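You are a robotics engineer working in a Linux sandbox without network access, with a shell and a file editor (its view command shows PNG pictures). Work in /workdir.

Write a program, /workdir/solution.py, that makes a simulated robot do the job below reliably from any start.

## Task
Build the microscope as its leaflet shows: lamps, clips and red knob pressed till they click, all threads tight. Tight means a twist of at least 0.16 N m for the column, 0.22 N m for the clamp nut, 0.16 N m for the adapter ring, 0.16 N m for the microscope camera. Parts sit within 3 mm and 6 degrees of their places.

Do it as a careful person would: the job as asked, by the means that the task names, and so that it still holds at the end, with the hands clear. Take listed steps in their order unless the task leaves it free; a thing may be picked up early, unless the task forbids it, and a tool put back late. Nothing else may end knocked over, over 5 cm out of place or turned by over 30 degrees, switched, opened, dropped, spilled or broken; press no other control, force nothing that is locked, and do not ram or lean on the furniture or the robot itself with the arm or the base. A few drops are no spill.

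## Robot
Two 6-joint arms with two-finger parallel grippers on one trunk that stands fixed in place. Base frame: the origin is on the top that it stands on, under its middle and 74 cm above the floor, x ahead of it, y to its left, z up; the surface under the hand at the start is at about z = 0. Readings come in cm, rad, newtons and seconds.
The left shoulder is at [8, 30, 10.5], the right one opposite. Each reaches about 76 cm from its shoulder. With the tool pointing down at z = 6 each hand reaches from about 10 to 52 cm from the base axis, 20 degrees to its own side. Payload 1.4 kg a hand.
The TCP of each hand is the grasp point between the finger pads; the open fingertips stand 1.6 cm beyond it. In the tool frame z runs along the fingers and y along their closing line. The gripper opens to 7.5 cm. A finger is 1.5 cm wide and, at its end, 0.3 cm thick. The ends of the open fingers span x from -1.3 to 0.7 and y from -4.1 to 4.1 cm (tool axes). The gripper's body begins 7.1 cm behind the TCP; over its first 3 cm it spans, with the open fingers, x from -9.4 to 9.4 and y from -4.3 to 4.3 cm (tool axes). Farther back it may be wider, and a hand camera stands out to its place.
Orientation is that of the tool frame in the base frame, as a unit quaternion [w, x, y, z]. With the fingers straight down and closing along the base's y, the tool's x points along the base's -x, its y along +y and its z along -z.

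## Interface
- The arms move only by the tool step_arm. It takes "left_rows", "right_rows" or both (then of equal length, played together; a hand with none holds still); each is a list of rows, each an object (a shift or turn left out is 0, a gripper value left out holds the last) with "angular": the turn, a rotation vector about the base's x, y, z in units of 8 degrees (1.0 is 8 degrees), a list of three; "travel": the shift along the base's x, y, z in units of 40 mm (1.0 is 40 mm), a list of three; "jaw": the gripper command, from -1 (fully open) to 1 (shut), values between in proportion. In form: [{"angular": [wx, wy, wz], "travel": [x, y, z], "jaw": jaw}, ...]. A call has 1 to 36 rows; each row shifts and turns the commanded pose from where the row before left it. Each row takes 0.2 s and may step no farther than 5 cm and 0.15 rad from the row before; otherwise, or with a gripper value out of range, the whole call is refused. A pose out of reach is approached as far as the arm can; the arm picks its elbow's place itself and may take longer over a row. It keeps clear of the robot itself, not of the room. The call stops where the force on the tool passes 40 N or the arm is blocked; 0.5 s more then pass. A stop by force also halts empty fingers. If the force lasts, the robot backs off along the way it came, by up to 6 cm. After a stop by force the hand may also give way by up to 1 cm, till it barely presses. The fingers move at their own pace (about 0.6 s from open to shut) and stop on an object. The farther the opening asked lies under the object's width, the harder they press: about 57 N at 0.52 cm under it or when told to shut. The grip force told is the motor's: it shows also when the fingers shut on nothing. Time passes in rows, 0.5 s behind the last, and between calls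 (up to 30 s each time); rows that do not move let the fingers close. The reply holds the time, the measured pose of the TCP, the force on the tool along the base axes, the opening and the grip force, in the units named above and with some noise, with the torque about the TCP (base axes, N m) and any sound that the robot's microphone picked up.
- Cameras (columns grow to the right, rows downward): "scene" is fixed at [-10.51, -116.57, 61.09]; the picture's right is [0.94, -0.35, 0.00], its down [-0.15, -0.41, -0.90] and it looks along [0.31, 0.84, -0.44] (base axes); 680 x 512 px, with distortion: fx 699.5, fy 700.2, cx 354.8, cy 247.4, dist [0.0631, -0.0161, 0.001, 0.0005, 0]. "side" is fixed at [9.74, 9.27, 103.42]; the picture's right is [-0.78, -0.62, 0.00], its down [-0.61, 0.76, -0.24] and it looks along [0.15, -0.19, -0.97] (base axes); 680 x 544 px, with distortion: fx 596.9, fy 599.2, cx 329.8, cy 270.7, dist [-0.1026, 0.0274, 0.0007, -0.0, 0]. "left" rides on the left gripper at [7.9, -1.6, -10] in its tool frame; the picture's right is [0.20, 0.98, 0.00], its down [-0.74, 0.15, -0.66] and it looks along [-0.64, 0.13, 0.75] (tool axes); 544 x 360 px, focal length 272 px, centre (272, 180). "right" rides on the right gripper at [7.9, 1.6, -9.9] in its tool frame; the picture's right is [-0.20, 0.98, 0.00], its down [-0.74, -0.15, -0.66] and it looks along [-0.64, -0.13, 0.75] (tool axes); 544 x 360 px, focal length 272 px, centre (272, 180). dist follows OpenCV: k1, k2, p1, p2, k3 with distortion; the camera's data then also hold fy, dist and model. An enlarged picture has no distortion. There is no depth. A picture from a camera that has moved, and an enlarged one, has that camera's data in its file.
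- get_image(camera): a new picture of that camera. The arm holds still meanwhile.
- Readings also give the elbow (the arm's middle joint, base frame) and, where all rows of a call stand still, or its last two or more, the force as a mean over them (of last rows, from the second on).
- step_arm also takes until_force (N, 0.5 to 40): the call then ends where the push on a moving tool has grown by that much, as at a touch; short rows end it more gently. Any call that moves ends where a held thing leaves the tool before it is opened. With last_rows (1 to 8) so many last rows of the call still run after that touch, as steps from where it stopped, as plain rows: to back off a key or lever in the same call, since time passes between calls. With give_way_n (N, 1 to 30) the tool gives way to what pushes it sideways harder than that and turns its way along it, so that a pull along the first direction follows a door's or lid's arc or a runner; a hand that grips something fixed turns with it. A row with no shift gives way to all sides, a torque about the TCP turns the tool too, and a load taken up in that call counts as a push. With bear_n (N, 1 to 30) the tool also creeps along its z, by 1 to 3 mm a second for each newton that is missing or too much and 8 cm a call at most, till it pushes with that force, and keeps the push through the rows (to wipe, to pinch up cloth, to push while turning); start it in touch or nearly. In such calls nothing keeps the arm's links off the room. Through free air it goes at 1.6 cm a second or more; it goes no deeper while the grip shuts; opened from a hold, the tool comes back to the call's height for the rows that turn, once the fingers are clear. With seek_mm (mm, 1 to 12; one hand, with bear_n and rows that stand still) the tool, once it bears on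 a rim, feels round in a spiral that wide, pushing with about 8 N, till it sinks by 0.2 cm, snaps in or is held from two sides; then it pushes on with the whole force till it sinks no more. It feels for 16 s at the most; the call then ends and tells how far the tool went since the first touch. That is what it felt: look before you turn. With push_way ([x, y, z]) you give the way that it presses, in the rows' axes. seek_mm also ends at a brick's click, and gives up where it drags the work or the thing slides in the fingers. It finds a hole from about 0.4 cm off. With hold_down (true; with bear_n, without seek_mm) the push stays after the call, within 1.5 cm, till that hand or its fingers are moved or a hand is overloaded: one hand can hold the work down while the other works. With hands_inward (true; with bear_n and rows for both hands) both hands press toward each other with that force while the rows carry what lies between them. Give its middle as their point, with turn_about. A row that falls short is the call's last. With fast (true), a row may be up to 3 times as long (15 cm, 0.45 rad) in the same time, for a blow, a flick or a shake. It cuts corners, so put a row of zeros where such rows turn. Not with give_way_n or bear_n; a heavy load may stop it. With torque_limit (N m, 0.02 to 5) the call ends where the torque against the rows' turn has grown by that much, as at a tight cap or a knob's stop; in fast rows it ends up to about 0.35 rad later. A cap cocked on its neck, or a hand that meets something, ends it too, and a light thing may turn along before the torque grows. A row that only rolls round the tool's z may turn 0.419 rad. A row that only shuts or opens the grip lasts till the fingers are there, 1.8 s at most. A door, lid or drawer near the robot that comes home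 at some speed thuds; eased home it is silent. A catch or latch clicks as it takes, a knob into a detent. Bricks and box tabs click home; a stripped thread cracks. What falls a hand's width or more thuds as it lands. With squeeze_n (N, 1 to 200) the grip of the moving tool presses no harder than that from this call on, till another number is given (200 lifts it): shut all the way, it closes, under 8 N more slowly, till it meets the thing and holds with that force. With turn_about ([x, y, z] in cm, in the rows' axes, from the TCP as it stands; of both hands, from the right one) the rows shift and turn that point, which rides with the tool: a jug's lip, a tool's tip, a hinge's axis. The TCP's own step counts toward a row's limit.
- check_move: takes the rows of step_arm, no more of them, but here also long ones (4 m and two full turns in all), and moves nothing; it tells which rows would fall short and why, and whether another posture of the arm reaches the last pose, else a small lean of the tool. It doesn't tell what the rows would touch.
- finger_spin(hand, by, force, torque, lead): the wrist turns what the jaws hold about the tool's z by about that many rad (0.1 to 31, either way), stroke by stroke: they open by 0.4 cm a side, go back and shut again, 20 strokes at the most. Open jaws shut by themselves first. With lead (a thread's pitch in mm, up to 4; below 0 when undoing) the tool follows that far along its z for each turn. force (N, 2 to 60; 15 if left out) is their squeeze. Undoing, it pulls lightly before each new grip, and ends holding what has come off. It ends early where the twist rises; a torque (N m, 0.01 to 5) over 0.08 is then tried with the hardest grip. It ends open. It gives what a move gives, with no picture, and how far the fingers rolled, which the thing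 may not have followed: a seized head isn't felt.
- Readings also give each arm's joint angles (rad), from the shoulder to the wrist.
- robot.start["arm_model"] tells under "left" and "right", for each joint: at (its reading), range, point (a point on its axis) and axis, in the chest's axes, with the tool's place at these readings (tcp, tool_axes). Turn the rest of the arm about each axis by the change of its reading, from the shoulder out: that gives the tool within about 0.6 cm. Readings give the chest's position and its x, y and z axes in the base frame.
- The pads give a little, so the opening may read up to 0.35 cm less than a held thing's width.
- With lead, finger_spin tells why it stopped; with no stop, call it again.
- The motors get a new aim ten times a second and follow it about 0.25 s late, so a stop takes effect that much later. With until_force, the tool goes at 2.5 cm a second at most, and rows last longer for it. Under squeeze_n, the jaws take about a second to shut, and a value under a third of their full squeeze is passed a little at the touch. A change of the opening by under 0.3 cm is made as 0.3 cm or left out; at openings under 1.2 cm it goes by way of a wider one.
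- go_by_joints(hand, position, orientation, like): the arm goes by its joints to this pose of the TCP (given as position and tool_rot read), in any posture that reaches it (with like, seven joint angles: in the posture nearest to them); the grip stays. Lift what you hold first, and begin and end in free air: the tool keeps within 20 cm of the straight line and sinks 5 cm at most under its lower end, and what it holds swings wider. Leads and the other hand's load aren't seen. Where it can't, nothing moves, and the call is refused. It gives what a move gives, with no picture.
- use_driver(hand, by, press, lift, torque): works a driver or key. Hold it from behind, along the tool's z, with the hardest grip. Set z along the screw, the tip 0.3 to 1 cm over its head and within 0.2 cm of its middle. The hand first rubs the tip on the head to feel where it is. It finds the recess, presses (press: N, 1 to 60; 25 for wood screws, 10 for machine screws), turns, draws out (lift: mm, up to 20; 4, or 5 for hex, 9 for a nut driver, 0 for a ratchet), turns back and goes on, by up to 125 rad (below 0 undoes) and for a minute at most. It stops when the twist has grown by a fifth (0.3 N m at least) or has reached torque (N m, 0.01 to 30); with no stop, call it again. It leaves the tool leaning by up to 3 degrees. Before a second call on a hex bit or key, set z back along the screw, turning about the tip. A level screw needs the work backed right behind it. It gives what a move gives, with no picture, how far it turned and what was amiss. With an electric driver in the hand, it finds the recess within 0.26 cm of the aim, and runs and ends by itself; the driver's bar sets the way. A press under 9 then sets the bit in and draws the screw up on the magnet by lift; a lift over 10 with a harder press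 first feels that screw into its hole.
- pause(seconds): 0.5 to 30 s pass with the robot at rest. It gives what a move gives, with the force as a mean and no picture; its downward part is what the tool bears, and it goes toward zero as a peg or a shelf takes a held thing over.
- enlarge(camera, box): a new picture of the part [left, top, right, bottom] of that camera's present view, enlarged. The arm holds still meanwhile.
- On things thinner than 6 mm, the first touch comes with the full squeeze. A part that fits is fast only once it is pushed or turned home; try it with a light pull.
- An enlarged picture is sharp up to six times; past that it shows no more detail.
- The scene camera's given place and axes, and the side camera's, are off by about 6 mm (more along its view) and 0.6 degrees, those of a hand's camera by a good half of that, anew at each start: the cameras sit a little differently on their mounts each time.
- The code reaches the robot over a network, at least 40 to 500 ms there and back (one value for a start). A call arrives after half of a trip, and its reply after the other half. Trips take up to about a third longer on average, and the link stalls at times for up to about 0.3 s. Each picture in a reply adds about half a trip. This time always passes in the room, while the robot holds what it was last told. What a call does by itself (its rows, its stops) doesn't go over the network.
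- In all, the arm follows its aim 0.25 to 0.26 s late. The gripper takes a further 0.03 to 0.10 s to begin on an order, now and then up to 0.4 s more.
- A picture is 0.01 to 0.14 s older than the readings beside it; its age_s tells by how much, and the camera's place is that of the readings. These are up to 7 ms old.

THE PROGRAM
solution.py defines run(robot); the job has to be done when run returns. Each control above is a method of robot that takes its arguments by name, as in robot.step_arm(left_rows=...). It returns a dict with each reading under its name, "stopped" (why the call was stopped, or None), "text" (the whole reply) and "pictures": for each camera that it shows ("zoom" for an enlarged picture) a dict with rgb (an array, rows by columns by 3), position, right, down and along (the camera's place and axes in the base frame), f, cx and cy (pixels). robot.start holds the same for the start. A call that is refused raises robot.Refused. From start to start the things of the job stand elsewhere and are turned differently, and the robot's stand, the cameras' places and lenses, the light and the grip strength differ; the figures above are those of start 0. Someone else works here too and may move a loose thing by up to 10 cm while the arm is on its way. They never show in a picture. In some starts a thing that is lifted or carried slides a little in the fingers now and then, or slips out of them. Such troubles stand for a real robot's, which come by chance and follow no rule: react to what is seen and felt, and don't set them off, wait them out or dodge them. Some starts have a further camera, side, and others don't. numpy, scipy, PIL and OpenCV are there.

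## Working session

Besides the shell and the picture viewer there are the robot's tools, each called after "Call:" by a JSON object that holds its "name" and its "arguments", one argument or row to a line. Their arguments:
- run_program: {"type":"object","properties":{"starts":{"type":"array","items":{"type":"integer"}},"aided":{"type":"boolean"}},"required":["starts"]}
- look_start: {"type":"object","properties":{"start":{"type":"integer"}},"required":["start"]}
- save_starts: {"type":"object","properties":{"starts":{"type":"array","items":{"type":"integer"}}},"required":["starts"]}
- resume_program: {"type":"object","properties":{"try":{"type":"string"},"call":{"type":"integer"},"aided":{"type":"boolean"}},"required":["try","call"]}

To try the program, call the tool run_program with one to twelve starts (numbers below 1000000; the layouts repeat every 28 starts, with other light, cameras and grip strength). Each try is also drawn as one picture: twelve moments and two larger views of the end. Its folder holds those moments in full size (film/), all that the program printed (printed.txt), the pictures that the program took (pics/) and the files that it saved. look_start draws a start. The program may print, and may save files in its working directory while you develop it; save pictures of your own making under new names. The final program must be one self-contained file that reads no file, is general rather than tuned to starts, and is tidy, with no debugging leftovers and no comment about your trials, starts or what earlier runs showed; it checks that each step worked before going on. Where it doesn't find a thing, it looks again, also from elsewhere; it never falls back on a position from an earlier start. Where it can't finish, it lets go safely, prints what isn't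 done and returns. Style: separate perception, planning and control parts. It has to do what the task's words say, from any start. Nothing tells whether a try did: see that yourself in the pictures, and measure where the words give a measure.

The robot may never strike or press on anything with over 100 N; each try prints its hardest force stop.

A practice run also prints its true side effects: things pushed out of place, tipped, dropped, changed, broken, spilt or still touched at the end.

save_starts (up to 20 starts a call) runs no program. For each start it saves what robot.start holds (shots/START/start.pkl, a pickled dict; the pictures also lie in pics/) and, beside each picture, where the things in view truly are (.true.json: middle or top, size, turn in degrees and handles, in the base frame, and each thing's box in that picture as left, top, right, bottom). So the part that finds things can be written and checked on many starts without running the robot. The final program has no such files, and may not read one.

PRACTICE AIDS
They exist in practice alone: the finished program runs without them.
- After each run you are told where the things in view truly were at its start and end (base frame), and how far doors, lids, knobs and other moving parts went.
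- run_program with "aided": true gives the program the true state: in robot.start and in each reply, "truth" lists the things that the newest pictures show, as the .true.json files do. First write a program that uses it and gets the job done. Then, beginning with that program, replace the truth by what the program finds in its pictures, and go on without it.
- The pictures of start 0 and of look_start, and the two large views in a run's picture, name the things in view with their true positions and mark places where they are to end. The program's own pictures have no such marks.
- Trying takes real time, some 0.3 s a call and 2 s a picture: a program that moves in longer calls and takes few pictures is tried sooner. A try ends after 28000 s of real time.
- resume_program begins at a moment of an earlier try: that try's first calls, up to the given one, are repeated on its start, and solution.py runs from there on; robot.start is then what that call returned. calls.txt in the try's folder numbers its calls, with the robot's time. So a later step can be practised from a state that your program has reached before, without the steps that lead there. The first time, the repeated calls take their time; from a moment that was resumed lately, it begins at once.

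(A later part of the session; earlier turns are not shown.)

```bash
cd /workdir && cat src/h_grasp.py
```

```text
from g_plan import *

# =====================================================================================
# Planning, part 2: where each part belongs, and how to hold it on its way there.
# =====================================================================================

PAD = np.array([(x, 0, z) for x in np.arange(-2.5, 0.6, 0.1) for z in np.arange(-0.8, 1.45, 0.1)
                if x > -0.57 - 0.86 * (1.44 - z)])
LEANS = np.arange(-84, 91, 7) * DEG


class Grip:
    """Two opposite faces of a part: their distance, the heights they span, and the fingertips' height.

    Flat faces are met with the hand heading along them; round ones (along is None) from any side.
    A spare grip serves to move the part about, but not to put it home."""

    def __init__(self, width, span, tip, at=(0, 0), along=None, leeway=0, cost=0.0, spare=False):
        self.width, self.span, self.tip, self.at, self.cost, self.spare = width, span, tip, at, cost, spare
        self.opening, self.ajar = min(width + 1.3, OPEN), min(width + 0.9, OPEN)
        self.round_about = self.opening if along is None else OPEN
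        self.headings = DEG * (np.arange(0, 360, 12) if along is None else
                               np.add.outer((along, along + 180), np.arange(-leeway, leeway + 1, 12)).ravel())

    def tool(self, heading, lean):
        """The tool's pose in the part's frame."""
        turn = tool_turn(heading, lean)
        pad = PAD @ turn.T
        height = pad[:, 2] - pad[:, 2].min() + self.tip
        middle = pad[(height >= self.span[0]) & (height <= self.span[1])].mean(0)
        return pose((*(self.at - middle[:2]), self.tip - pad[:, 2].min()), turn)


class Part:
    """joint tells how the part is joined to its host, and seat is its pose on that.

    Heights over the seat: depth is where it first meets the host, and rest where it stops before it is pressed or
    screwed; from slide it may go the rest of the way by itself.  The first lead of its way down is a loose fit.
    lift is how far it has to rise out of its holder, and play how far its yaw may be off (None: any yaw will do).
    sag is how it tilts (degrees about x and y) as long as it isn't clamped."""

    def __init__(self, joint, host, seat, depth, grips, rest=0.0, slide=0.0, lead=0.0, lift=0.0, play=None, weight=0.0,
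                 sag=(0, 0)):
        self.joint, self.host, self.seat, self.depth, self.grips = joint, host, upright(*seat), depth, grips
        self.rest, self.slide, self.lead, self.lift, self.weight = rest, slide, lead, lift, weight
        self.any_yaw, self.play = play is None, np.inf if play is None else play * DEG
        self.sag = pose(EZ * 2.6 * np.hypot(*sag) * DEG, rot(np.r_[sag, 0] * DEG))


def on_stud(z, grips, joint="loose", **options):
    return Part(joint, "base", (*COLUMN_AT, z), 22.56 - z, grips, **options)


def on_shaft(z, grips, **options):
    return on_stud(z, grips, lead=1.7, **options)


def far_ring(width, height, tip):
    return Grip(width, (0, height), tip, (0, -ARM_LENGTH), cost=0.5, spare=True)


PARTS = {
    "knob": Part("click", "base", (*KNOB_AT, 2.28), 1.04, [Grip(2.22, (0, 1.55), 0.4)], rest=0.24),
    "plate": Part("loose", "base", (*STAGE_AT, 2.0), 0.5, [Grip(5.98, (0, 0.56), -0.1), Grip(5.98, (0, 0.56), 0.25, cost=2)],
                  slide=0.5, lift=0.3),
    **{f"clip {i + 1}": Part("click", "base", (*at, 2.87), 0.7, [Grip(1.14, (0.2, 1.15), 0.42, along=90, leeway=48)],
                             rest=0.1, lift=0.7, play=3) for i, at in enumerate(CLIPS_AT)},
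    **{f"lamp {i + 1}": Part("click", "base", (*at, 3.19), 1.0, [Grip(1.5, (0, 2.3), 0.95)], rest=0.2, lift=1.0, play=3)
       for i, at in enumerate(LAMPS_AT)},
    "column": Part("thread", "base", (*COLUMN_AT, 2.58), 1.47,
                   [Grip(2.0, (5, 18), z, cost=0.01 * z) for z in (7, 10, 13, 15.5)], rest=0.6, lift=2.0, weight=3.5),
    "collar": on_shaft(7.57, [Grip(3.56, (0, 1.18), 0.25)], slide=11),
    "lamp bracket": on_shaft(8.77, [Grip(3.4, (0, 1.96), 0.25), far_ring(6.6, 0.95, 0.25)], slide=10, play=0.8,
                             sag=(1.3, 0)),
    "spacer": on_shaft(10.77, [Grip(3.0, (0, 4.47), z) for z in (1.2, 2.6)], slide=8),
    "ring light": Part("loose", "lamp bracket", (0, -ARM_LENGTH, 0.28), 0.67, [Grip(5.6, (0, 2.19), 0.95)]),
    "focus arm": on_shaft(15.27, [Grip(3.6, (0, 3.96), z) for z in (0.8, 2.0)] + [far_ring(5.2, 2.96, 0.8)],
                          slide=3, play=0.8, weight=2.0, sag=(1.2, 0)),
    "screen bracket": on_shaft(19.27, [Grip(3.4, (0, 1.56), 0.25)]
                               + [Grip(2.3, (0, 1.76), 0.25, (x, 0), 0, spare=True) for x in (7, 9.5, 12)],
                               play=0.8, sag=(0, 6.5)),
    "washer": on_stud(20.87, [Grip(3.0, (0, 0.28), -0.3)], slide=0.6, lift=0.5),
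    "nut": on_stud(21.17, [Grip(3.6, (0.8, 2.1), 0.5)], "thread", rest=0.6),
    "lens": Part("loose", "focus arm", (0, -ARM_LENGTH, -3.01), 5.97, [Grip(3.42, (6.5, 8.89), 6.75)], weight=2.0),
    "adapter": Part("thread", "lens", (0, 0, 8.89), 0.57, [Grip(3.6, (0, 1.78), 0.25)], rest=0.35),
    "camera": Part("thread", "adapter", (0, 0, 1.78), 0.57,
                   [Grip(4.64, (0.95, 4.18), z, along=a) for a in (0, 90) for z in (1.2, 2.2)], rest=0.35),
    "monitor": Part("loose", "screen bracket", (9.47, 0, 0.66), 1.1,
                    [Grip(1.4, (0, 7.15), z, (x, 0), 0, cost=0.05 * abs(x))
                     for x in (-4.3, -2, 2, 4.3) for z in (2.5, 3.5, 4.5, 5.4)], lift=1.5, play=3, weight=1.5),
}


def seat_of(belief, name, z=0.0, yaw=0.0):
    return belief.place(PARTS[name].host) @ PARTS[name].seat @ upright(0, 0, z, yaw)


def least_clearance(room, tools, body, limit=1.0):
    """The least clearance over some tool poses; -1 if one is out of reach."""
    postures = [room.reach(tool) for tool in tools]
    if any(q is None for q in postures):
        return -1.0
    least = limit
    for q in postures:
        least = min(least, room.clearance(q, body, limit))
        if least < 0:
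            break
    return least


def way_out(room, tool, body, length=4.5):
    """The pose at the end of the freest straight way out from a tool pose, or None."""
    here, back = least_clearance(room, [tool], body), -tool[:3, 2]
    best, most = None, 0.0
    for far in (length, 0.6 * length, 1.6 * length):
        for way in (back, EZ, unit(back + EZ), unit(back * (1, 1, 0)), unit(back * (1, 1, 0.3))):
            tools = [shifted(tool, s * way) for s in np.linspace(0, far, 2 + int(far / 0.8))[1:]]
            end = least_clearance(room, tools[-1:], body, 1.6) if way.any() else -1
            if end > most + 0.1 and least_clearance(room, tools, body) > min(here - 0.08, 0.35):
                best, most = tools[-1], end
        if most > 1.2:
            break
    return best if most > 0.5 else None


class Putting:
    """How a held part is brought home: its yaw on the seat, how far it slides by itself, and a cost."""

    def __init__(self, room, name, grip, hold, yaw):
        part, self.yaw, self.cost = PARTS[name], yaw, np.inf
        self.tool = seat_of(room.belief, name, 0, yaw) @ hold
        shut, ajar = (hand_body(room.hand, round(min(grip.width + more, OPEN), 1)) for more in (0, 0.9))
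        clear = least_clearance(room, [shifted(self.tool, EZ * (part.depth + 1.0))], shut)
        heights = np.linspace(part.depth, 0, 2 + int(part.depth / 0.8)) if part.slide > 1 else (part.depth, part.slide)
        self.slide = np.inf
        for height in heights if clear > 0.15 else ():
            here = least_clearance(room, [shifted(self.tool, EZ * height)], ajar)
            if here < (0.5 if height > part.slide > 1 or self.slide <= part.slide else 0.03):
                break
            self.slide, clear = height, min(clear, here)
        if self.slide <= part.slide:
            room_left = min(joint_room(room.reach(shifted(self.tool, EZ * z))) for z in (self.slide, part.depth + 1.0))
            self.cost = (tight_cost(clear) + 0.15 * self.slide + 4 * max(0, 0.2 - room_left)
                         + press_cost(room, part, self.tool))


def tight_cost(clearance):
    return 0.25 / (clearance + 0.1)


def press_cost(room, part, tool):
    """A press is firmest where it leaves the soft wrist unloaded."""
    q = room.reach(tool) if part.joint == "click" else None
    return 0.0 if q is None else 8 * np.linalg.norm(weight_torques(room.hand, q)[3:])


def puttings(room, name, grip, hold):
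    """The ways to put a part home that is held so (the tool's pose in its frame), the best first."""
    yaws = [] if grip.spare else np.arange(0, 360, 12) * DEG if PARTS[name].any_yaw else [0.0]
    return sorted([p for p in (Putting(room, name, grip, hold, yaw) for yaw in yaws) if p.cost < np.inf],
                  key=lambda p: p.cost)


class Taking:
    """One way for a hand to hold a part."""

    def __init__(self, hand, grip, heading, lean):
        self.hand, self.grip, self.heading, self.lean = hand, grip, heading, lean
        self.hold, self.body = grip.tool(heading, lean), hand_body(hand, round(grip.opening, 1))

    def cost_at(self, room, place, lift):
        """The cost of taking the part at a place and lifting it; infinite where that can't be done."""
        low, high = room.reach(place @ self.hold), room.reach(shifted(place @ self.hold, EZ * lift))
        clear = -1 if low is None or high is None else room.clearance(low, self.body, 0.6)
        if clear < 0.1:
            return np.inf
        return (tight_cost(clear) + self.grip.cost + 0.5 * abs(self.lean - 20 * DEG) + 4 * max(0, 0.2 - joint_room(high))
                + 0.1 * np.abs(low[4:] - (np.pi / 2, 0)).sum())


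@lru_cache(4)
def all_takings(name):
    """The holds in which the open hand is clear of the part itself."""
    takings = [Taking(hand, grip, heading, lean)
               for hand in SIDE for grip in PARTS[name].grips for lean in LEANS for heading in grip.headings]
    return [t for t in takings if shape_of(name).distance(inv(t.hold), t.body.points, 0.5) > 0.3]


def ranked(pairs):
    """The (cost, choice) pairs that are possible, the cheapest first."""
    return sorted([pair for pair in pairs if pair[0] < np.inf], key=lambda pair: pair[0])


class Planner:
    """Chooses how to get one part from where it is to its seat."""

    def __init__(self, belief, name):
        self.belief, self.name, self.part, self.onward = belief, name, PARTS[name], {}
        self.rooms = {hand: Room(belief, hand, other_arm=False) for hand in SIDE}
        self.without = {hand: Room(belief, hand, [name], other_arm=False) for hand in SIDE}

    def onward_cost(self, taking):
        key = taking.hand, taking.grip, taking.lean, self.part.any_yaw or taking.heading
        if key not in self.onward:
            ways = puttings(self.without[taking.hand], self.name, taking.grip, taking.hold)
            self.onward[key] = ways[0].cost if ways else np.inf
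        return self.onward[key]

    def pickings(self, lift):
        place = self.belief.place(self.name)
        return ranked((t.cost_at(self.rooms[t.hand], place, lift), t) for t in all_takings(self.name))

    def direct(self):
        """Holds that serve from where the part lies all the way to its seat."""
        return ranked((cost + self.onward_cost(t), t) for cost, t in self.pickings(self.part.lift + 1.5))

    def in_place(self):
        """Holds for setting right a part that is on its host already."""
        seat = seat_of(self.belief, self.name, 0, self.part.any_yaw * yaw_of(self.belief.local[self.name]))
        return ranked((cost + t.cost_at(self.without[t.hand], seat, 0)
                       + press_cost(self.without[t.hand], self.part, seat @ t.hold), t) for cost, t in self.pickings(0))

    def finals(self, most, lowest=-np.inf):
        """Some good holds for putting the part home, in which no point of the hand is below a height on the part."""
        takings = [t for t in all_takings(self.name) if apply(t.hold, t.body.points)[:, 2].min() > lowest]
        return some_of(ranked((self.onward_cost(t), t) for t in takings), most)

    def best_at(self, choices, place, lift):
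        return ranked((cost + t.cost_at(self.without[t.hand], place, lift), t) for cost, t in choices)

    def partners(self, first, finals):
        return [(cost, t) for cost, t in finals if t.hand != first.hand and hands_apart(first, t) > 2.4]

    def by_table(self, firsts, seconds, spots):
        """Ways to set the part aside with one of the first holds, so that it can be taken with one of the second."""
        firsts, found = some_of(firsts, 40), []
        skin, tree = shape_of(self.name).skin(1.0), self.without["left"].trees[0][0]
        for spot in spots if seconds else ():
            for yaw in np.arange(0, 360, 30) * DEG:
                place = upright(*spot, 0, yaw)
                if tree.query(apply(place, skin), distance_upper_bound=4)[0].min() > 3:
                    down = self.best_at(firsts, place, 3)
                    up = self.best_at(seconds, place, 3) if down else []
                    found += [(down[0][0] + up[0][0] + 2 / len(up), Detour(down[0][1], place))] if up else []
            if len(found) > 25:
                break
        return found

    def by_hand(self, firsts):
        """Ways to pass the part from one of the first holds to the other hand."""
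        finals, found, random = self.finals(12), [], np.random.default_rng(0)
        partners = {first: self.partners(first, finals) for _, first in firsts}
        firsts = [(cost, first) for cost, first in firsts if partners[first]]
        for _ in range(2000 if firsts else 0):
            place = upright(*random.uniform((16, -32, 6, 0), (42, 26, 18, 2 * np.pi)))
            place = place @ pose(turn=rot(EY * random.uniform(-0.6, 0.6)))
            for cost, first in self.best_at([firsts[i] for i in random.permutation(len(firsts))[:6]], place, 1)[:1]:
                for more, final in self.best_at(partners[first], place, 1)[:1]:
                    postures = {t.hand: joints_for(t.hand, place @ t.hold) for t in (first, final)}
                    bodies = {t.hand: t.body.holding(shape_of(self.name), inv(t.hold)) for t in (first, final)}
                    if min(arms_apart(self.belief, postures),
                           *[self.without[hand].clearance(postures[hand], bodies[hand]) for hand in SIDE]) > 2.0:
                        found.append((cost + more + 0.3 * tilt_of(place), Detour(first, place, final)))
            if len(found) > 25:
                break
        return found

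    def detours(self, firsts, spots):
        """Ways to get from one of the first holds to a final one, if need be by table and then from hand to hand."""
        found = self.by_table(firsts, self.finals(90, 0.13), spots) + self.by_hand(firsts)
        if not found:
            finals = self.finals(6)
            givers = [(0.0, t) for t in all_takings(self.name) if abs(t.lean - 0.2) < 0.5 and self.partners(t, finals)]
            found = self.by_table(firsts, [givers[i] for i in thinned(len(givers), 90)], spots)
        return ranked(found)


class Detour:
    """A change of hold: the first hold brings the part to a place, on the table or within the taker's reach."""

    def __init__(self, first, place, taker=None):
        self.first, self.place, self.taker = first, place, taker


def some_of(choices, most):
    """A sample of the better choices."""
    return [choices[i] for i in thinned(min(len(choices), 5 * most), most)]


def hands_apart(first, second):
    points = apply(inv(first.hold) @ second.hold, second.body.points)
    opening = round(first.grip.opening, 1)
    return min(shape.distance(np.eye(4), points, 5.0)
               for shape in (fingers_shape(opening), palm_shape(opening), camera_shape(first.hand)))


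def arms_apart(belief, postures):
    points = np.vstack([apply(place, shape.skin(1.3)) for shape, place in belief.arm_things("left", postures["left"])])
    return min(shape.distance(place, points, 5.0) for shape, place in belief.arm_things("right", postures["right"]))


class Turning:
    """The longest clockwise stroke that a hand can make round a seated part: its first heading and its length."""

    def __init__(self, room, name, grip, lean):
        self.hand, self.grip, self.lean = room.hand, grip, lean
        seat, body = seat_of(room.belief, name), hand_body(room.hand, round(grip.round_about, 1))
        headings = -np.arange(0, 360, 6) * DEG
        tools = [seat @ grip.tool(heading, lean) for heading in headings]
        free = [room.reach(tool, 0.1) is not None and room.reach(shifted(tool, EZ), 0.07) is not None
                and least_clearance(room, [tool], body) > 0.5 for tool in tools]
        runs = [next((n for n in range(len(free)) if not free[(i + n) % len(free)]), len(free)) for i in range(len(free))]
        self.heading, self.length = headings[np.argmax(runs)], min(max(runs) - 1, 24) * 6 * DEG
        self.heading -= (max(runs) - 1) * 3 * DEG - self.length / 2
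        self.cost = grip.cost + 0.5 * abs(lean - 30 * DEG) - self.length


def turnings(belief, name, hands=tuple(SIDE)):
    """The ways to turn a part on its thread, the best first."""
    found = []
    for hand in hands:
        room = Room(belief, hand, [name], other_arm=False)
        for grip in PARTS[name].grips:
            for lean in LEANS[LEANS > 0][::2]:
                skin = hand_body(hand, round(grip.round_about, 1)).points
                if all(shape_of(name).distance(upright(0, 0, 0, yaw), apply(grip.tool(0, lean), skin), 1.0) > 0.3
                       for yaw in (0, np.pi / 4)):
                    found.append(Turning(room, name, grip, lean))
    return sorted(found, key=lambda turning: turning.cost)
```

```bash
cd /workdir && cat src/i_control.py src/j_crew.py
```

```text
from h_grasp import *

# =====================================================================================
# Control: the arms' moves.  Poses are true ones and are turned into readings here.
# =====================================================================================

STIFFNESS = np.array([80.0, 80.0, 80.0, 10.0, 10.0, 10.0])
MOST_TRIM = np.array([0.9, 0.9, 1.3, 0.05, 0.05, 0.05])


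def offset(a, b):
    """Shift and turn from pose b to pose a, along the base's axes."""
    return np.r_[a[:3, 3] - b[:3, 3], rotvec(a[:3, :3] @ b[:3, :3].T)]


def row(a, b):
    return {"travel": ((b[:3, 3] - a[:3, 3]) / 4).tolist(),
            "angular": (rotvec(b[:3, :3] @ a[:3, :3].T) / (8 * DEG)).tolist()}


def in_steps(poses, step, turn):
    """The poses, filled in so that each lies within a step and a turn of the one before."""
    fine = poses[:1]
    for a, b in zip(poses, poses[1:]):
        distance, angle = gap(a, b)
        count = int(max(distance / step, angle / min(turn, 0.145))) + 1
        fine += [blend(a, b, (i + 1) / count) for i in range(count)]
    return fine


class Arm:
    """The joints are springs: aim is the pose that they pull toward, trim makes up for their friction."""

    def __init__(self, robot, belief, hand):
        self.robot, self.belief, self.hand, self.error = robot, belief, hand, belief.errors[hand]
        self.reply, self.clicks = None, 0
        self.read(robot.start)
        self.aim, self.trim, self.weight = self.reading, np.zeros(6), 0.0

    def read(self, reply):
        self.reply = reply
        self.clicks += bool(re.search(r"heard:.*(snap|click)", reply["text"]))
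        for hand in SIDE:
            if hand + "_joint angles" in reply:
                self.belief.read_joints(hand, np.delete(reply[hand + "_joint angles"], 2))
                self.belief.opening[hand] = float(np.clip(reply[hand + "_finger_gap"], 0, OPEN))

    @property
    def joints(self):
        return self.error.true_joints()

    @property
    def tool(self):
        return self.belief.place(self.hand)

    @property
    def reading(self):
        return chain(self.hand, self.error.q)[0]

    @property
    def force(self):
        return np.array(self.reply.get(self.hand + "_mean force", self.reply[self.hand + "_ft_force"]))

    def twist(self, about):
        """The torque (N m) that resists a clockwise turn about an upright axis through a point."""
        return self.reply[self.hand + "_ft_torque"][2] + np.cross(self.tool[:3, 3] - about, self.reply[self.hand + "_ft_force"])[2] / 100

    def aim_for(self, q, push=0.0):
        """The aim that brings the arm to a posture and has it push straight down there (N)."""
        q = self.error.read_joints(q) + (push - self.weight) * weight_torques(self.hand, q) / STIFFNESS
        aim = chain(self.hand, q)[0]
        trimmed = joints_for(self.hand, pose(aim[:3, 3] + self.trim[:3], rot(self.trim[3:]) @ aim[:3, :3]))
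        return chain(self.hand, np.clip(q if trimmed is None else trimmed, JOINT_LOW + 0.005, JOINT_HIGH - 0.005))[0]

    def send(self, aims, step=4.8, turn=0.145, rest=0, **options):
        """Lead the aim through some poses; tells why the arm was stopped, or None."""
        aims = in_steps([self.aim, *aims], step, turn)
        aims += aims[-1:] * rest
        for first in range(0, len(aims) - 1, 36):
            some = aims[first:first + 37]
            rows = [row(a, b) for a, b in zip(some, some[1:])]
            self.read(self.robot.step_arm(**{self.hand + "_rows": rows}, **options))
            self.aim = some[-1]
            if self.reply["stopped"]:
                self.aim, self.trim = self.reading, np.zeros(6)
                return self.reply["stopped"]
            short = re.search(r"out of reach.*?row (\d+): (.*?); short by ([\d.]+) cm and ([\d.]+) rad", self.reply["text"])
            if short:
                last, asked = some[int(short[1]) - 1:int(short[1]) + 1]
                distance, angle = gap(last, asked)
                self.aim = blend(asked, last, min(1, (float(short[3]) + 20 * float(short[4])) / (distance + 20 * angle + 1e-6)))
                return short[2]
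        return None

    def follow(self, path, room, body):
        """Go along a path of postures, slowly where there is little room."""
        aims, pace, self.trim = [], 0.8, np.zeros(6)
        for a, b in zip(path, path[1:]):
            length, s = room.sweep(a, b, body), 0.0
            turn = sum(gap(*[chain(self.hand, a + t * (b - a))[0] for t in ts])[1] for ts in ((0, 0.5), (0.5, 1)))
            while s < 1:
                clear = room.clearance(a + s * (b - a), body, 4.0)
                pace = np.clip(min(pace + 1.0, 0.7 + 0.9 * clear, 1.0 + 0.6 * (1 - s) * length), 0.8, 4.0)
                s = min(1.0, s + min(pace / length, 0.12 / (turn + 1e-6)))
                aims.append(self.aim_for(a + s * (b - a)))
        return self.send(aims)

    def go(self, goal, room, rounds=3):
        """Go to a posture by a free path.  Where an empty hand comes to rest tells where the robot truly aims."""
        body = room.body()
        stopped = self.follow(room.path(self.joints, goal, body, rounds), room, body)
        if stopped:
            raise (NoWay if "other arm" in stopped else Trouble)(f"the {self.hand} arm was stopped on its way: {stopped}")
        if not self.belief.held(self.hand):
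            self.aim = blend(self.aim, self.reading, 0.5)

    def posture(self, tool):
        q = joints_for(self.hand, tool)
        if q is None:
            raise Trouble(f"out of the {self.hand} arm's reach")
        return q

    def line(self, *tools, step=1.0, push=0.0, **options):
        """Go straight through some tool poses."""
        stopped = self.send([self.aim_for(self.posture(tool), push) for tool in tools], step, 0.08 * step, **options)
        if stopped:
            raise Trouble(f"the {self.hand} hand was stopped: {stopped}")

    def correct(self, tool, gain=0.9):
        """Aim beyond a pose by as much as friction has kept the arm from it."""
        self.trim = np.zeros(6)
        trim = offset(self.aim, self.aim_for(self.joints)) - (1 - gain) * offset(tool, self.tool)
        self.trim = np.clip(trim, -MOST_TRIM, MOST_TRIM)
        self.line(tool, step=0.7)

    def relax(self):
        """Stop pushing and bearing, and stay."""
        self.weight, self.trim = 0.0, np.zeros(6)
        self.send([self.aim_for(self.joints)], step=1.2)

    def wiggle(self, tool, radius, push):
        circle = [radius * np.array([np.cos(a), np.sin(a), 0]) for a in np.arange(13) * np.pi / 3]
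        self.line(*[shifted(tool, by) for by in circle], tool, push=push, rest=1)

    def settle(self, tool, within=0.1, tries=3, skew=0.8 * DEG):
        self.line(tool, step=0.7)
        for _ in range(tries):
            distance, angle = gap(self.tool, tool)
            if distance > within or angle > skew:
                self.correct(tool)

    def bear(self, q, start, end):
        """Raise or lower the downward push that the arm makes in a posture."""
        pushes = np.linspace(start, end, 2 + int(abs(end - start) / 2.5))[1:]
        return self.send([self.aim_for(q, push) for push in pushes], rest=3)

    def jaws(self, command, **options):
        self.read(self.robot.step_arm(**{self.hand + "_rows": [{"jaw": float(np.clip(command, -1, 1))}]}, **options))
        if self.reply["stopped"]:
            self.aim, self.trim = self.reading, np.zeros(6)
        return self.belief.opening[self.hand]

    def open(self, opening):
        if abs(opening - self.belief.opening[self.hand]) > 0.15:
            self.jaws(1 - 2 * opening / OPEN)

    def shut(self, force=200):
        return self.jaws(1.0, squeeze_n=force)
from i_control import *

# =====================================================================================
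# Control, part 2: the two arms together, getting about and looking.
# =====================================================================================

UNSURVEYED = [(Shape(box((11, 50), (-55, 36), (0, 9.7), BLACK), box((31, 50), (-43, -22), (9, 21), BLACK)), np.eye(4))]
SURVEY = (("left", (33, -9), 1.0), ("left", (38, 12), 1.0), ("left", (20, 8), 1.0), ("left", (22, 26), 1.0),
          ("left", (30, -8), 0.6), ("right", (33, -13), 1.0), ("right", (32, -27), 1.0), ("right", (34, -42), 1.0))
SHOW = np.array([1, 1, 1, 57.3, 57.3, 57.3])


def log(*words):
    pass


class Missing(Trouble):
    """A thing that is not where it was thought to be."""

    def __init__(self, name):
        super().__init__(f"the {name} is not where it should be")
        self.name = name


def rest_pose(hand):
    return pose(arm_foot(hand) + (19, 5 * SIDE[hand], 21), tool_turn(15 * DEG * SIDE[hand], 24 * DEG))


def points_of(name, place, heights=(-np.inf, np.inf)):
    """Some points on a part, between two heights on it."""
    skin = shape_of(name).skin(1.0)
    skin = skin[(skin[:, 2] > heights[0]) & (skin[:, 2] < heights[1])]
    return apply(place, skin[thinned(len(skin), 60)])


class Crew:
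    def __init__(self, robot, belief=None):
        self.belief = belief or Belief()
        self.eyes = Eyes(robot, self.belief)
        self.arms = {hand: Arm(robot, self.belief, hand) for hand in SIDE}
        self.unseen, self.swept, self.busy, self.bench = UNSURVEYED, [], set(), None

    def room(self, hand, extra=(), **options):
        return Room(self.belief, hand, extra=[*self.unseen, *extra], **options)

    def may_move(self, hand):
        return hand not in self.busy and not self.belief.held(hand)

    def rise(self, arm):
        """Up from the start pose, straight at first, leaning out as the wrist needs it."""
        tool = arm.tool
        across = np.cross(EZ, unit((tool[:3, 3] - arm_foot(arm.hand)) * (1, 1, 0)))
        stages = [(tool[2, 3] + 2.5, 3), (18, 13)] + [(25.5, 29)] * (arm.hand == "right")
        raised = [(shifted(tool, EZ * (z - tool[2, 3])), lean) for z, lean in stages]
        arm.line(*[turned(t, -across * lean * DEG, t[:3, 3]) for t, lean in raised], step=1.5)

    def park(self, hand):
        self.arms[hand].go(joints_for(hand, rest_pose(hand)), self.room(hand))

    def go(self, hand, q, later=()):
        """Move one arm, and first the other one out of its way, also for the tool poses that come later."""
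        arm, other = self.arms[hand], OTHER[hand]
        stops = [q] + [arm.posture(tool) for tool in later]
        if self.may_move(other) and any(arms_apart(self.belief, {hand: s, other: None}) < 4.5 for s in stops):
            self.park(other)
        try:
            arm.go(q, self.room(hand))
        except NoWay:
            if self.may_move(other):
                self.park(other)
            arm.go(q, self.room(hand, apart=2.5))

    def keep_free(self, hand, tools):
        """Keep the other arm out of the space that this one is about to use."""
        arm = self.arms[hand]
        self.swept = [thing for tool in tools for thing in self.belief.arm_things(hand, arm.posture(tool))]

    def withdraw(self, hand, extra=()):
        """Draw a hand straight away from whatever it is close to."""
        arm, room = self.arms[hand], self.room(hand, extra, apart=0.5)
        if room.clearance(arm.joints, room.body()) < 1.2:
            away = way_out(room, arm.tool, room.body())
            arm.line(shifted(arm.tool, -2.5 * arm.tool[:3, 2]) if away is None else away)

    # ---------------------------------------------------------------- finding things

    def view_from(self, hand, points, distance, dislike, things=()):
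        """Go to the best viewpoint for some points that the arm can get to."""
        arm, room = self.arms[hand], self.room(hand, swept=self.swept, apart=4.0)
        for _, q in zip(range(10), viewpoints(room, points, distance, dislike, things)):
            try:
                if effort(q, arm.joints) > 3:
                    arm.go(q, self.room(hand), 1)
                return
            except NoWay:
                log("no way to the viewpoint")

    def look_at(self, spot, distance, steepness, hand):
        """Look for things round a spot on the table."""
        other = OTHER[hand]
        if self.may_move(other) and np.linalg.norm(self.arms[other].tool[:2, 3] - spot[:2]) < 22:
            self.park(other)
        self.view_from(hand, [spot], distance, lambda way: 4 * abs(steepness - way[2]))
        self.look_round(hand)

    def look_round(self, hand):
        view = self.eyes.picture(hand)
        self.eyes.measure_fingers(view)
        self.eyes.measure_all(view)
        for name in ON_TABLE:
            if not self.belief.knows(name) and (name == "base" or self.belief.knows("base")):
                if self.eyes.search(view, name, sure=0.47 if name == "tray" else 0.6) and name == "tray":
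                    self.eyes.measure_all(view)

    def survey(self):
        for arm in self.arms.values():
            self.rise(arm)
        for hand, spot, steepness in SURVEY:
            self.look_at(np.array([*spot, 0]), 30, steepness, hand)
        for name in ON_TABLE:
            self.find(name)
        self.unseen = []
        self.bench = np.array([self.belief.place(name)[:2, 3] for name in self.belief.names()])

    def free_spots(self, name):
        """Spots on the part of the table where the kit was laid out, those between a part and the base first."""
        edges = ConvexHull(self.bench).equations
        spots = np.mgrid[16:45:4, -30:27:4].reshape(2, -1).T
        spots = spots[(spots @ edges[:, :2].T + edges[:, 2]).max(1) < 0]
        return spots[np.argsort(np.linalg.norm(spots - 0.5 * self.belief.place(name)[:2, 3] - (13, -3), axis=1))]

    def find(self, name):
        """Look for a thing that is not known: first where there is a hint of it, then all over the table."""
        spots = [np.array([x, y, 0]) for y in (24, 8, -8, -24, -40) for x in (22, 38)]
        for steepness in (0.8, 0.95, 0.65):
            for spot in spots:
                if self.belief.knows(name):
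                    return
                spot = self.eyes.hints.pop(name, (0, spot))[1]
                log("looking for", name, spot)
                self.look_at(spot, 22 + shape_of(name).reach, steepness, "left" if spot[1] > -5 else "right")
        if not self.belief.knows(name):
            raise Trouble(f"the {name} is not to be found")

    # ---------------------------------------------------------------- measuring things

    def survey_site(self, hand, name, points):
        """A picture enlarged round some points, in which the parts in place, but for one, have been measured."""
        belief, view = self.belief, self.eyes.close_up(hand, points)
        for other in belief.names():
            if other != name and belief.root(other) == "base":
                self.eyes.measure(view, other, 0.6)
        return view

    def inspect(self, hand, name, points):
        return self.eyes.measure(self.survey_site(hand, name, points), name, 0.55).sound

    def confirm(self, name, hand):
        """Whether a thing is about where it should be, as seen by a hand's camera that is brought to look."""
        points = points_of(name, self.belief.place(name))
        if self.sees(hand, name, points) < 0.5 and self.may_move(hand):
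            self.watch(hand, name, points, height=0.7)
        return self.inspect(hand, name, points)

    def sees(self, hand, name, points):
        """The share of some points on a part that a hand's camera sees from where it is."""
        belief = self.belief
        eye, local = belief.place(hand + " eye")[:3, 3], apply(inv(belief.place(hand + " eye")), points)
        inside = (np.abs(FOCAL * local[:, :2]) < PICTURE / 2 * local[:, 2:]).all(1) & (local[:, 2] < 32)
        things = belief.things([name]) + belief.hand_things(hand) + belief.arm_things(OTHER[hand])
        return inside.mean() * share_seen(eye, points, things)

    def watch(self, hand, name, points, tried=None, height=0.4):
        """Bring a hand's camera to see some points across the other camera's line of sight, from a side not tried."""
        belief, middle, tried = self.belief, np.mean(points, axis=0), [] if tried is None else tried
        first = unit(belief.place(OTHER[hand] + " eye")[:3, 3] - middle)

        def dislike(way):
            return 3 * (way @ first) ** 2 + 2 * abs(way[2] - height) + sum(15 * max(0, way @ old - 0.8) for old in tried)

        self.view_from(hand, points, 20, dislike, belief.things([name]) + belief.arm_things(OTHER[hand]))
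        tried.append(unit(belief.place(hand + " eye")[:3, 3] - middle))
        self.eyes.measure_all(self.eyes.picture(hand))
```

```bash
cd /workdir && cat src/k_job.py src/l_build.py
```

```text
from j_crew import *

# =====================================================================================
# The job, part 1: taking a part and bringing it home.
# =====================================================================================


class Load:
    """A part in a hand.  yaw is how it is to stand on its seat, and slide the height at which it is let go."""

    def __init__(self, belief, name, taking):
        self.belief, self.name, self.part = belief, name, PARTS[name]
        self.planned, self.hand, self.grip = taking, taking.hand, taking.grip
        self.yaw = self.slide = 0.0
        self.clicks_before = np.inf

    @property
    def hold(self):
        return inv(self.belief.place(self.name)) @ self.belief.place(self.hand)

    def taking(self):
        """The hold as it has turned out."""
        taking = copy(self.planned)
        taking.hold = self.hold
        return taking

    def seat(self, z=0.0):
        return seat_of(self.belief, self.name, z, self.yaw)

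    def tool(self, z=0.0):
        return self.seat(z) @ self.hold

    def miss(self):
        return untwist(inv(self.seat()) @ self.belief.place(self.name))

    def swung(self, z):
        """The tool pose that gives the part a height and its yaw, and leaves the rest to what guides it."""
        miss, tool = self.miss(), self.belief.place(self.hand)
        return shifted(turned(tool, -EZ * miss[5], self.belief.place(self.name)[:3, 3]), EZ * (z - miss[2]))


class Handler(Crew):
    def __init__(self, robot, belief=None):
        super().__init__(robot, belief)
        self.load, self.clicked = None, set()

    # ---------------------------------------------------------------- taking

    def hover(self, name, choices):
        """Bring an open hand near a part for the best hold that can be come at; tells the hold and the way back."""
        for _, taking in choices[:25]:
            hand, tool = taking.hand, self.belief.place(name) @ taking.hold
            above = way_out(self.room(hand, other_arm=not self.may_move(OTHER[hand])), tool, taking.body)
            if above is not None:
                self.arms[hand].open(taking.grip.opening)
                self.go(hand, self.arms[hand].posture(above), [tool])
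                log("TAKE", name, hand, taking.lean / DEG, taking.heading / DEG, taking.grip.tip, taking.grip.at)
                return taking, above[:3, 3] - tool[:3, 3]
        raise NoWay(f"no way to take the {name}")

    def close_on(self, name, choices):
        """Shut a hand on a part where it is."""
        belief = self.belief
        taking, back = self.hover(name, choices)
        arm, root = self.arms[taking.hand], belief.root(name)
        if root not in SIDE:
            belief.loosen(root, in_plane(belief.place(root), 0.2, 1.0))
        if belief.parent[name] in (None, "tray"):
            belief.loosen(name, in_plane(belief.place(name), 0.15, 0 if PARTS[name].any_yaw else 4))
        self.eyes.measure_all(self.eyes.picture(arm.hand))
        seen = self.inspect(arm.hand, name, points_of(name, belief.place(name)))
        if not seen and not self.confirm(name, OTHER[arm.hand]):
            raise Missing(name)
        arm.line(shifted(belief.place(name) @ taking.hold, 0.5 * back))
        self.inspect(arm.hand, name, points_of(name, belief.place(name)))
        arm.settle(belief.place(name) @ taking.hold, 0.12)
        log("at grasp", untwist(inv(belief.place(name) @ taking.hold) @ arm.tool) * SHOW)
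        width = arm.shut()
        log("width", width, taking.grip.width)
        if abs(width + 0.15 - taking.grip.width) > 0.35:
            arm.open(taking.grip.opening)
            raise Trouble(f"the {name} is not between the fingers as it should be")
        return taking

    def grasp(self, name, choices):
        belief, taking = self.belief, self.close_on(name, choices)
        fingers, grip = taking.hand + " fingers", taking.grip
        local = inv(belief.place(fingers)) @ belief.place(name)
        middle = apply(local, (*grip.at, grip.tip + 0.5))
        belief.put(name, shifted(local, -EY * middle[1]), spread(0.12, (2.5, 2.5, 0 if PARTS[name].any_yaw else 5)), fingers)
        self.load = Load(belief, name, taking)
        return self.load

    def pick_up(self, name, choices):
        load = self.grasp(name, choices)
        arm = self.arms[load.hand]
        arm.weight = load.part.weight
        arm.line(shifted(arm.tool, EZ * (load.part.lift + 2.0)), step=0.6)
        seen = self.inspect(arm.hand, name, points_of(name, self.belief.place(name)))
        log("in hand", seen, untwist(load.planned.hold @ self.belief.local[name]) * SHOW, "force", arm.force)

    def open_up(self, load, local, doubt, parent):
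        """Let go of a part, which then is expected at some place on a parent, and draw the hand away."""
        arm, was = self.arms[load.hand], (shape_of(load.name), self.belief.place(load.name))
        arm.relax()
        arm.open(load.grip.ajar)
        self.belief.put(load.name, local, doubt, parent)
        self.load, self.swept = None, []
        self.withdraw(load.hand, [was])

    # ---------------------------------------------------------------- changing the hold

    def put_aside(self, load, place):
        arm, name = self.arms[load.hand], load.name
        self.go(load.hand, arm.posture(shifted(place @ load.hold, 3 * EZ)), [place @ load.hold])
        self.remeasure(load, points_of(name, place), [load.hand])
        arm.settle(shifted(place @ load.hold, 0.6 * EZ), 0.2)
        arm.line(shifted(place @ load.hold, -0.3 * EZ), step=0.3, rest=1)
        there = self.belief.place(name)
        log("aside", untwist(inv(place) @ there) * SHOW)
        there = upright(*there[:2, 3], 0, yaw_of(there))
        self.open_up(load, there, in_plane(there, 0.4, 4), None)
        if not self.confirm(name, load.hand):
            raise Missing(name)

    def hand_over(self, load, place, taker):
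        giver = self.arms[load.hand]
        self.go(load.hand, giver.posture(place @ load.hold))
        self.remeasure(load, points_of(load.name, place), [load.hand])
        self.grasp(load.name, [(0, taker)])
        self.arms[taker.hand].weight, giver.weight = load.part.weight, 0.0
        giver.open(load.grip.opening)
        self.withdraw(load.hand)
        self.park(load.hand)

    def fetch(self, name):
        """Get a part into a hold in which it can be put home; tells how to put it."""
        for _ in range(5):
            planner, load = Planner(self.belief, name), self.load
            if load is None:
                choices = planner.direct() or [(cost, way.first) for cost, way in planner.detours(
                    planner.pickings(PARTS[name].lift + 1.5), self.free_spots(name))]
                self.pick_up(name, choices)
                continue
            ways = puttings(planner.without[load.hand], name, load.grip, load.hold)
            if ways:
                return ways[0]
            for _, way in planner.detours([(0.0, load.taking())], self.free_spots(name))[:1]:
                log("DETOUR", way.place[:3, 3], yaw_of(way.place) / DEG, way.taker and way.taker.lean / DEG)
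                if way.taker:
                    self.hand_over(load, way.place, way.taker)
                else:
                    self.put_aside(load, way.place)
        raise NoWay(f"no hold in which the {name} can be put home")

    # ---------------------------------------------------------------- bringing home

    def remeasure(self, load, points, hands=None, tried=None):
        """Measure afresh how a part sits in the hand after it was carried, with both cameras if need be."""
        belief, name = self.belief, load.name
        belief.loosen(name, spread(0.1, 2.0))
        belief.loosen("base", in_plane(belief.place("base"), 0.1, 0.4))
        points = np.vstack([points, points_of(name, belief.place(name))])
        seen = []
        for hand in hands or (load.hand, OTHER[load.hand]):
            if hand == load.hand:
                self.eyes.measure_all(self.eyes.picture(hand))
            else:
                self.watch(hand, name, points, tried)
            seen.append(self.inspect(hand, name, points))
            log("remeasured", hand, int(seen[-1]), load.miss() * SHOW)
        if not any(seen):
            raise Missing(name)

    def check(self, load):
        """Measure a held part against what it goes onto."""
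        points = np.vstack([points_of(load.name, self.belief.place(load.name)), load.seat(load.miss()[2] - 1.5)[:3, 3]])
        if not any([self.inspect(hand, load.name, points) for hand in SIDE]):
            self.remeasure(load, points)

    def bring(self, load, putting):
        arm, part = self.arms[load.hand], load.part
        load.yaw, load.slide = putting.yaw, putting.slide
        stops = [load.tool(z) for z in np.linspace(part.depth + 1.2, load.slide, 4)]
        self.go(load.hand, arm.posture(stops[0]), stops[1:])
        self.keep_free(load.hand, stops + [shifted(stops[-1], -5 * EZ)] * (part.joint == "click"))
        self.remeasure(load, points_of(load.name, load.seat(part.depth - part.lead)))

    def align(self, load, height):
        arm = self.arms[load.hand]
        arm.line(load.tool(height), step=0.7)
        for _ in range(3):
            self.check(load)
            for _ in range(3):
                if np.hypot(*load.miss()[:2]) > 0.08 or np.linalg.norm(load.miss()[3:]) > 0.8 * DEG:
                    arm.correct(load.tool(height))
            log("aligned", load.miss() * SHOW)
            if np.hypot(*load.miss()[:2]) < 0.12:
                break

    def sink(self, load, height, enough, step, shake=0.3):
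        """Lower a held part to a height, and shake it gently if it stops short of enough."""
        arm = self.arms[load.hand]
        arm.line(load.tool(height), step=step)
        log("lowered", height, load.miss() * SHOW, arm.force)
        if load.miss()[2] > enough:
            arm.line(load.tool(height), push=3, rest=2)
            log("nudged", load.miss() * SHOW, arm.force)
        if load.miss()[2] > enough:
            arm.wiggle(load.tool(load.miss()[2] - 0.3), shake, 3)
            log("wiggled", load.miss() * SHOW, arm.force)
        return load.miss()[2] <= enough

    def enter(self, load, end):
        """Start a held part into its fit, which it is to follow down to some height."""
        arm, part = self.arms[load.hand], load.part
        gate = part.depth - part.lead
        if part.lead:
            arm.settle(load.tool(part.depth + 0.45), 0.2)
        tried = []
        for shake in (0.3, 0.45, 0.6):
            self.align(load, gate + 0.45)
            if self.sink(load, max(end, gate - 0.9), max(end + 0.2, gate - 0.5), 0.25, shake):
                return
            arm.line(load.tool(gate + 0.8), step=0.5)
            self.remeasure(load, points_of(load.name, load.seat(gate)), tried=tried)
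        raise Trouble(f"the {load.name} doesn't go in")

    def slide_down(self, load, end):
        start = load.miss()[2]
        for height in np.linspace(start, end, 2 + int(abs(start - end) / 2))[1:]:
            if not self.sink(load, height, height + 0.35, 0.5):
                break

    def square_up(self, load):
        """Turn a part that is guided by its fit to its yaw."""
        arm, height = self.arms[load.hand], min(load.miss()[2], load.slide)
        for _ in range(4):
            self.check(load)
            log("squaring", load.miss() * SHOW)
            if abs(load.miss()[5]) < 0.5 * load.part.play:
                break
            arm.relax()
            arm.settle(load.swung(height), 0.15, 4, 0.3 * load.part.play)

    def has_clicked(self, load):
        if self.arms[load.hand].clicks > load.clicks_before:
            self.clicked.add(load.name)
        return load.name in self.clicked

    def press(self, load):
        """Push harder and harder until the part clicks, or the arm bends too much for the push to be straight."""
        arm = self.arms[load.hand]
        q, start, last = arm.posture(load.swung(load.miss()[2])), load.miss(), 0
        for push in (10, 15, 20, 24, 28, 31, 34, 37):
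            stopped, last = arm.bear(q, last, push), push
            log("push", push, arm.force, load.miss() * SHOW, self.has_clicked(load), stopped)
            if stopped or self.has_clicked(load) or np.hypot(*(load.miss() - start)[:2]) > 0.6:
                break
        arm.send([arm.aim_for(q)], step=1.0, rest=2)
        self.has_clicked(load)

    def set_home(self, load):
        """Take a part that is in its fit the rest of the way, and let it go."""
        part = load.part
        if part.joint == "loose" and load.miss()[2] > load.slide + 0.15:
            self.slide_down(load, load.slide)
        if not part.any_yaw:
            self.square_up(load)
        if part.joint == "click" and not self.has_clicked(load):
            self.press(load)
        miss = load.miss()
        rest = part.seat @ upright(0, 0, part.rest * (part.joint == "thread"), load.yaw + miss[5]) @ part.sag
        self.open_up(load, rest, spread((0.1, 0.1, 0.25), (1.5, 1.5, 0 if part.any_yaw else 3)), part.host)
        log("let go", miss * SHOW)
        self.examine(load.name, miss[2])

    def deliver(self, load, putting):
        self.bring(load, putting)
        load.clicks_before = self.arms[load.hand].clicks
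        self.enter(load, load.slide if load.part.joint == "loose" else load.part.rest - 0.1)
        self.set_home(load)

    # ---------------------------------------------------------------- looking at the work

    def miss_of(self, name):
        """How far a part on its host is from its seat."""
        local = inv(PARTS[name].seat @ PARTS[name].sag) @ self.belief.local[name]
        return untwist(local @ upright(0, 0, 0, -yaw_of(local) * PARTS[name].any_yaw))

    def examine(self, name, let_go_at=0.0):
        """Measure a part on its host; it may have stuck anywhere up to the height at which it was let go."""
        belief, tried = self.belief, []
        local, doubt, host = belief.local[name], belief.doubt(name, belief.parent[name]), belief.parent[name]
        guesses = [local @ upright(0, 0, z) for z in (0, *np.arange(let_go_at, 0.9, -1.2))]
        points = np.vstack([points_of(name, belief.place(host) @ guess) for guess in guesses[:2]])
        for attempt in range(4):
            hands = [hand for hand in SIDE if self.sees(hand, name, points) > 0.3]
            if attempt or not hands:
                hands = sorted(SIDE, key=lambda hand: -SIDE[hand] * points[0, 1])[attempt % 2:][:1]
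                self.watch(hands[0], name, points, tried, 0.55)
            views = [self.survey_site(hand, name, points) for hand in hands]
            for guess in guesses:
                belief.put(name, guess, doubt, host)
                if any([self.eyes.measure(view, name, 0.62).sound for view in views]):
                    log("END", name, self.miss_of(name) * SHOW)
                    return
        raise Missing(name)
from k_job import *

# =====================================================================================
# The job, part 2: threads, and the order of things.
# =====================================================================================


class Builder(Handler):
    def screw(self, name):
        belief, part = self.belief, PARTS[name]
        for turning in turnings(belief, name)[:10]:
            hand, grip = turning.hand, turning.grip
            middle = seat_of(belief, name, 0.3) @ grip.tool(turning.heading - turning.length / 2, turning.lean)
            hover = way_out(self.room(hand, other_arm=False), middle, hand_body(hand, round(grip.round_about, 1)))
            if hover is not None:
                break
        arm = self.arms[hand]
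        log("TURN", hand, turning.lean / DEG, turning.length / DEG, grip.tip)
        height = self.miss_of(name)[2]

        def arc(first, last):
            return [seat_of(belief, name, height) @ grip.tool(turning.heading - a, turning.lean)
                    for a in np.linspace(first, last, 2 + int(abs(last - first) / (6 * DEG)))]

        arm.open(grip.round_about)
        self.go(hand, arm.posture(hover), arc(0, turning.length)[::4])
        self.keep_free(hand, arc(0, turning.length)[::3])
        foot = apply(seat_of(belief, name), [(x, y, z) for x in (-2, 2) for y in (-2, 2) for z in (-1, 4)])
        self.watch(OTHER[hand], name, foot)
        self.eyes.measure_all(self.eyes.picture(hand))
        for either in SIDE:
            self.inspect(either, name, foot)
        height = self.miss_of(name)[2]
        arm.line(*arc(turning.length / 2, 0), step=1.0)
        for stroke in range(20):
            self.inspect(hand, name, foot)
            arm.shut()
            twists = []
            for a, b in ((0, 0.5), (0.5, 1)):
                arm.line(*arc(a * turning.length, b * turning.length), push=3, step=1.3)
                twists.append(arm.twist(seat_of(belief, name)[:3, 3]))
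                force = arm.force
            arm.line(arc(turning.length, turning.length)[0])
            arm.open(grip.round_about)
            belief.loosen(name, spread((0, 0, 0.1), 0))
            self.inspect(hand, name, foot)
            self.inspect(OTHER[hand], name, foot)
            height = self.miss_of(name)[2]
            log("stroke", stroke, np.array(twists), force, height, arm.clicks)
            if min(twists) > 0.18:
                break
            arm.line(*arc(turning.length, 0), step=1.8)
        arm.line(*arc(turning.length, turning.length / 2), step=1.5)
        arm.line(hover)
        self.swept = []

    def is_home(self, name):
        part, miss = PARTS[name], self.miss_of(name)
        return miss[2] < 0.25 and abs(miss[5]) < part.play and (part.joint != "click" or name in self.clicked)

    def set_right(self, name):
        """Take hold of a part on its host again, to turn it, lower it or press it home."""
        log("REDO", name)
        load = self.grasp(name, Planner(self.belief, name).in_place())
        load.yaw, load.clicks_before = load.part.any_yaw * load.miss()[5], self.arms[load.hand].clicks
        self.keep_free(load.hand, [self.arms[load.hand].tool, load.tool()])
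        self.remeasure(load, points_of(name, load.seat()))
        self.set_home(load)

    def finish(self, name):
        belief, part = self.belief, PARTS[name]
        if part.joint == "thread":
            self.screw(name)
        for _ in range(3):
            if not self.is_home(name):
                self.set_right(name)
        if not self.is_home(name):
            raise Trouble(f"the {name} is not home")
        yaw = yaw_of(inv(part.seat) @ belief.local[name])
        belief.fuse(name, part.host, part.seat @ upright(0, 0, 0, yaw) @ part.sag,
                    np.linalg.inv(spread((0.05, 0.05, 0.1), (1.2, 1.2, 90))))

    def allow_settling(self):
        """Parts that lie loosely on the microscope may have shifted a little."""
        for name, part in PARTS.items():
            if part.joint == "loose" and self.belief.knows(name) and self.belief.parent[name] == part.host:
                self.belief.loosen(name, spread(0.02, (0.4, 0.4, 0 if part.any_yaw else 0.6)))

    def install(self, name):
        self.allow_settling()
        if self.belief.parent[name] != PARTS[name].host:
            putting = self.fetch(name)
            self.deliver(self.load, putting)
        self.finish(name)
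```

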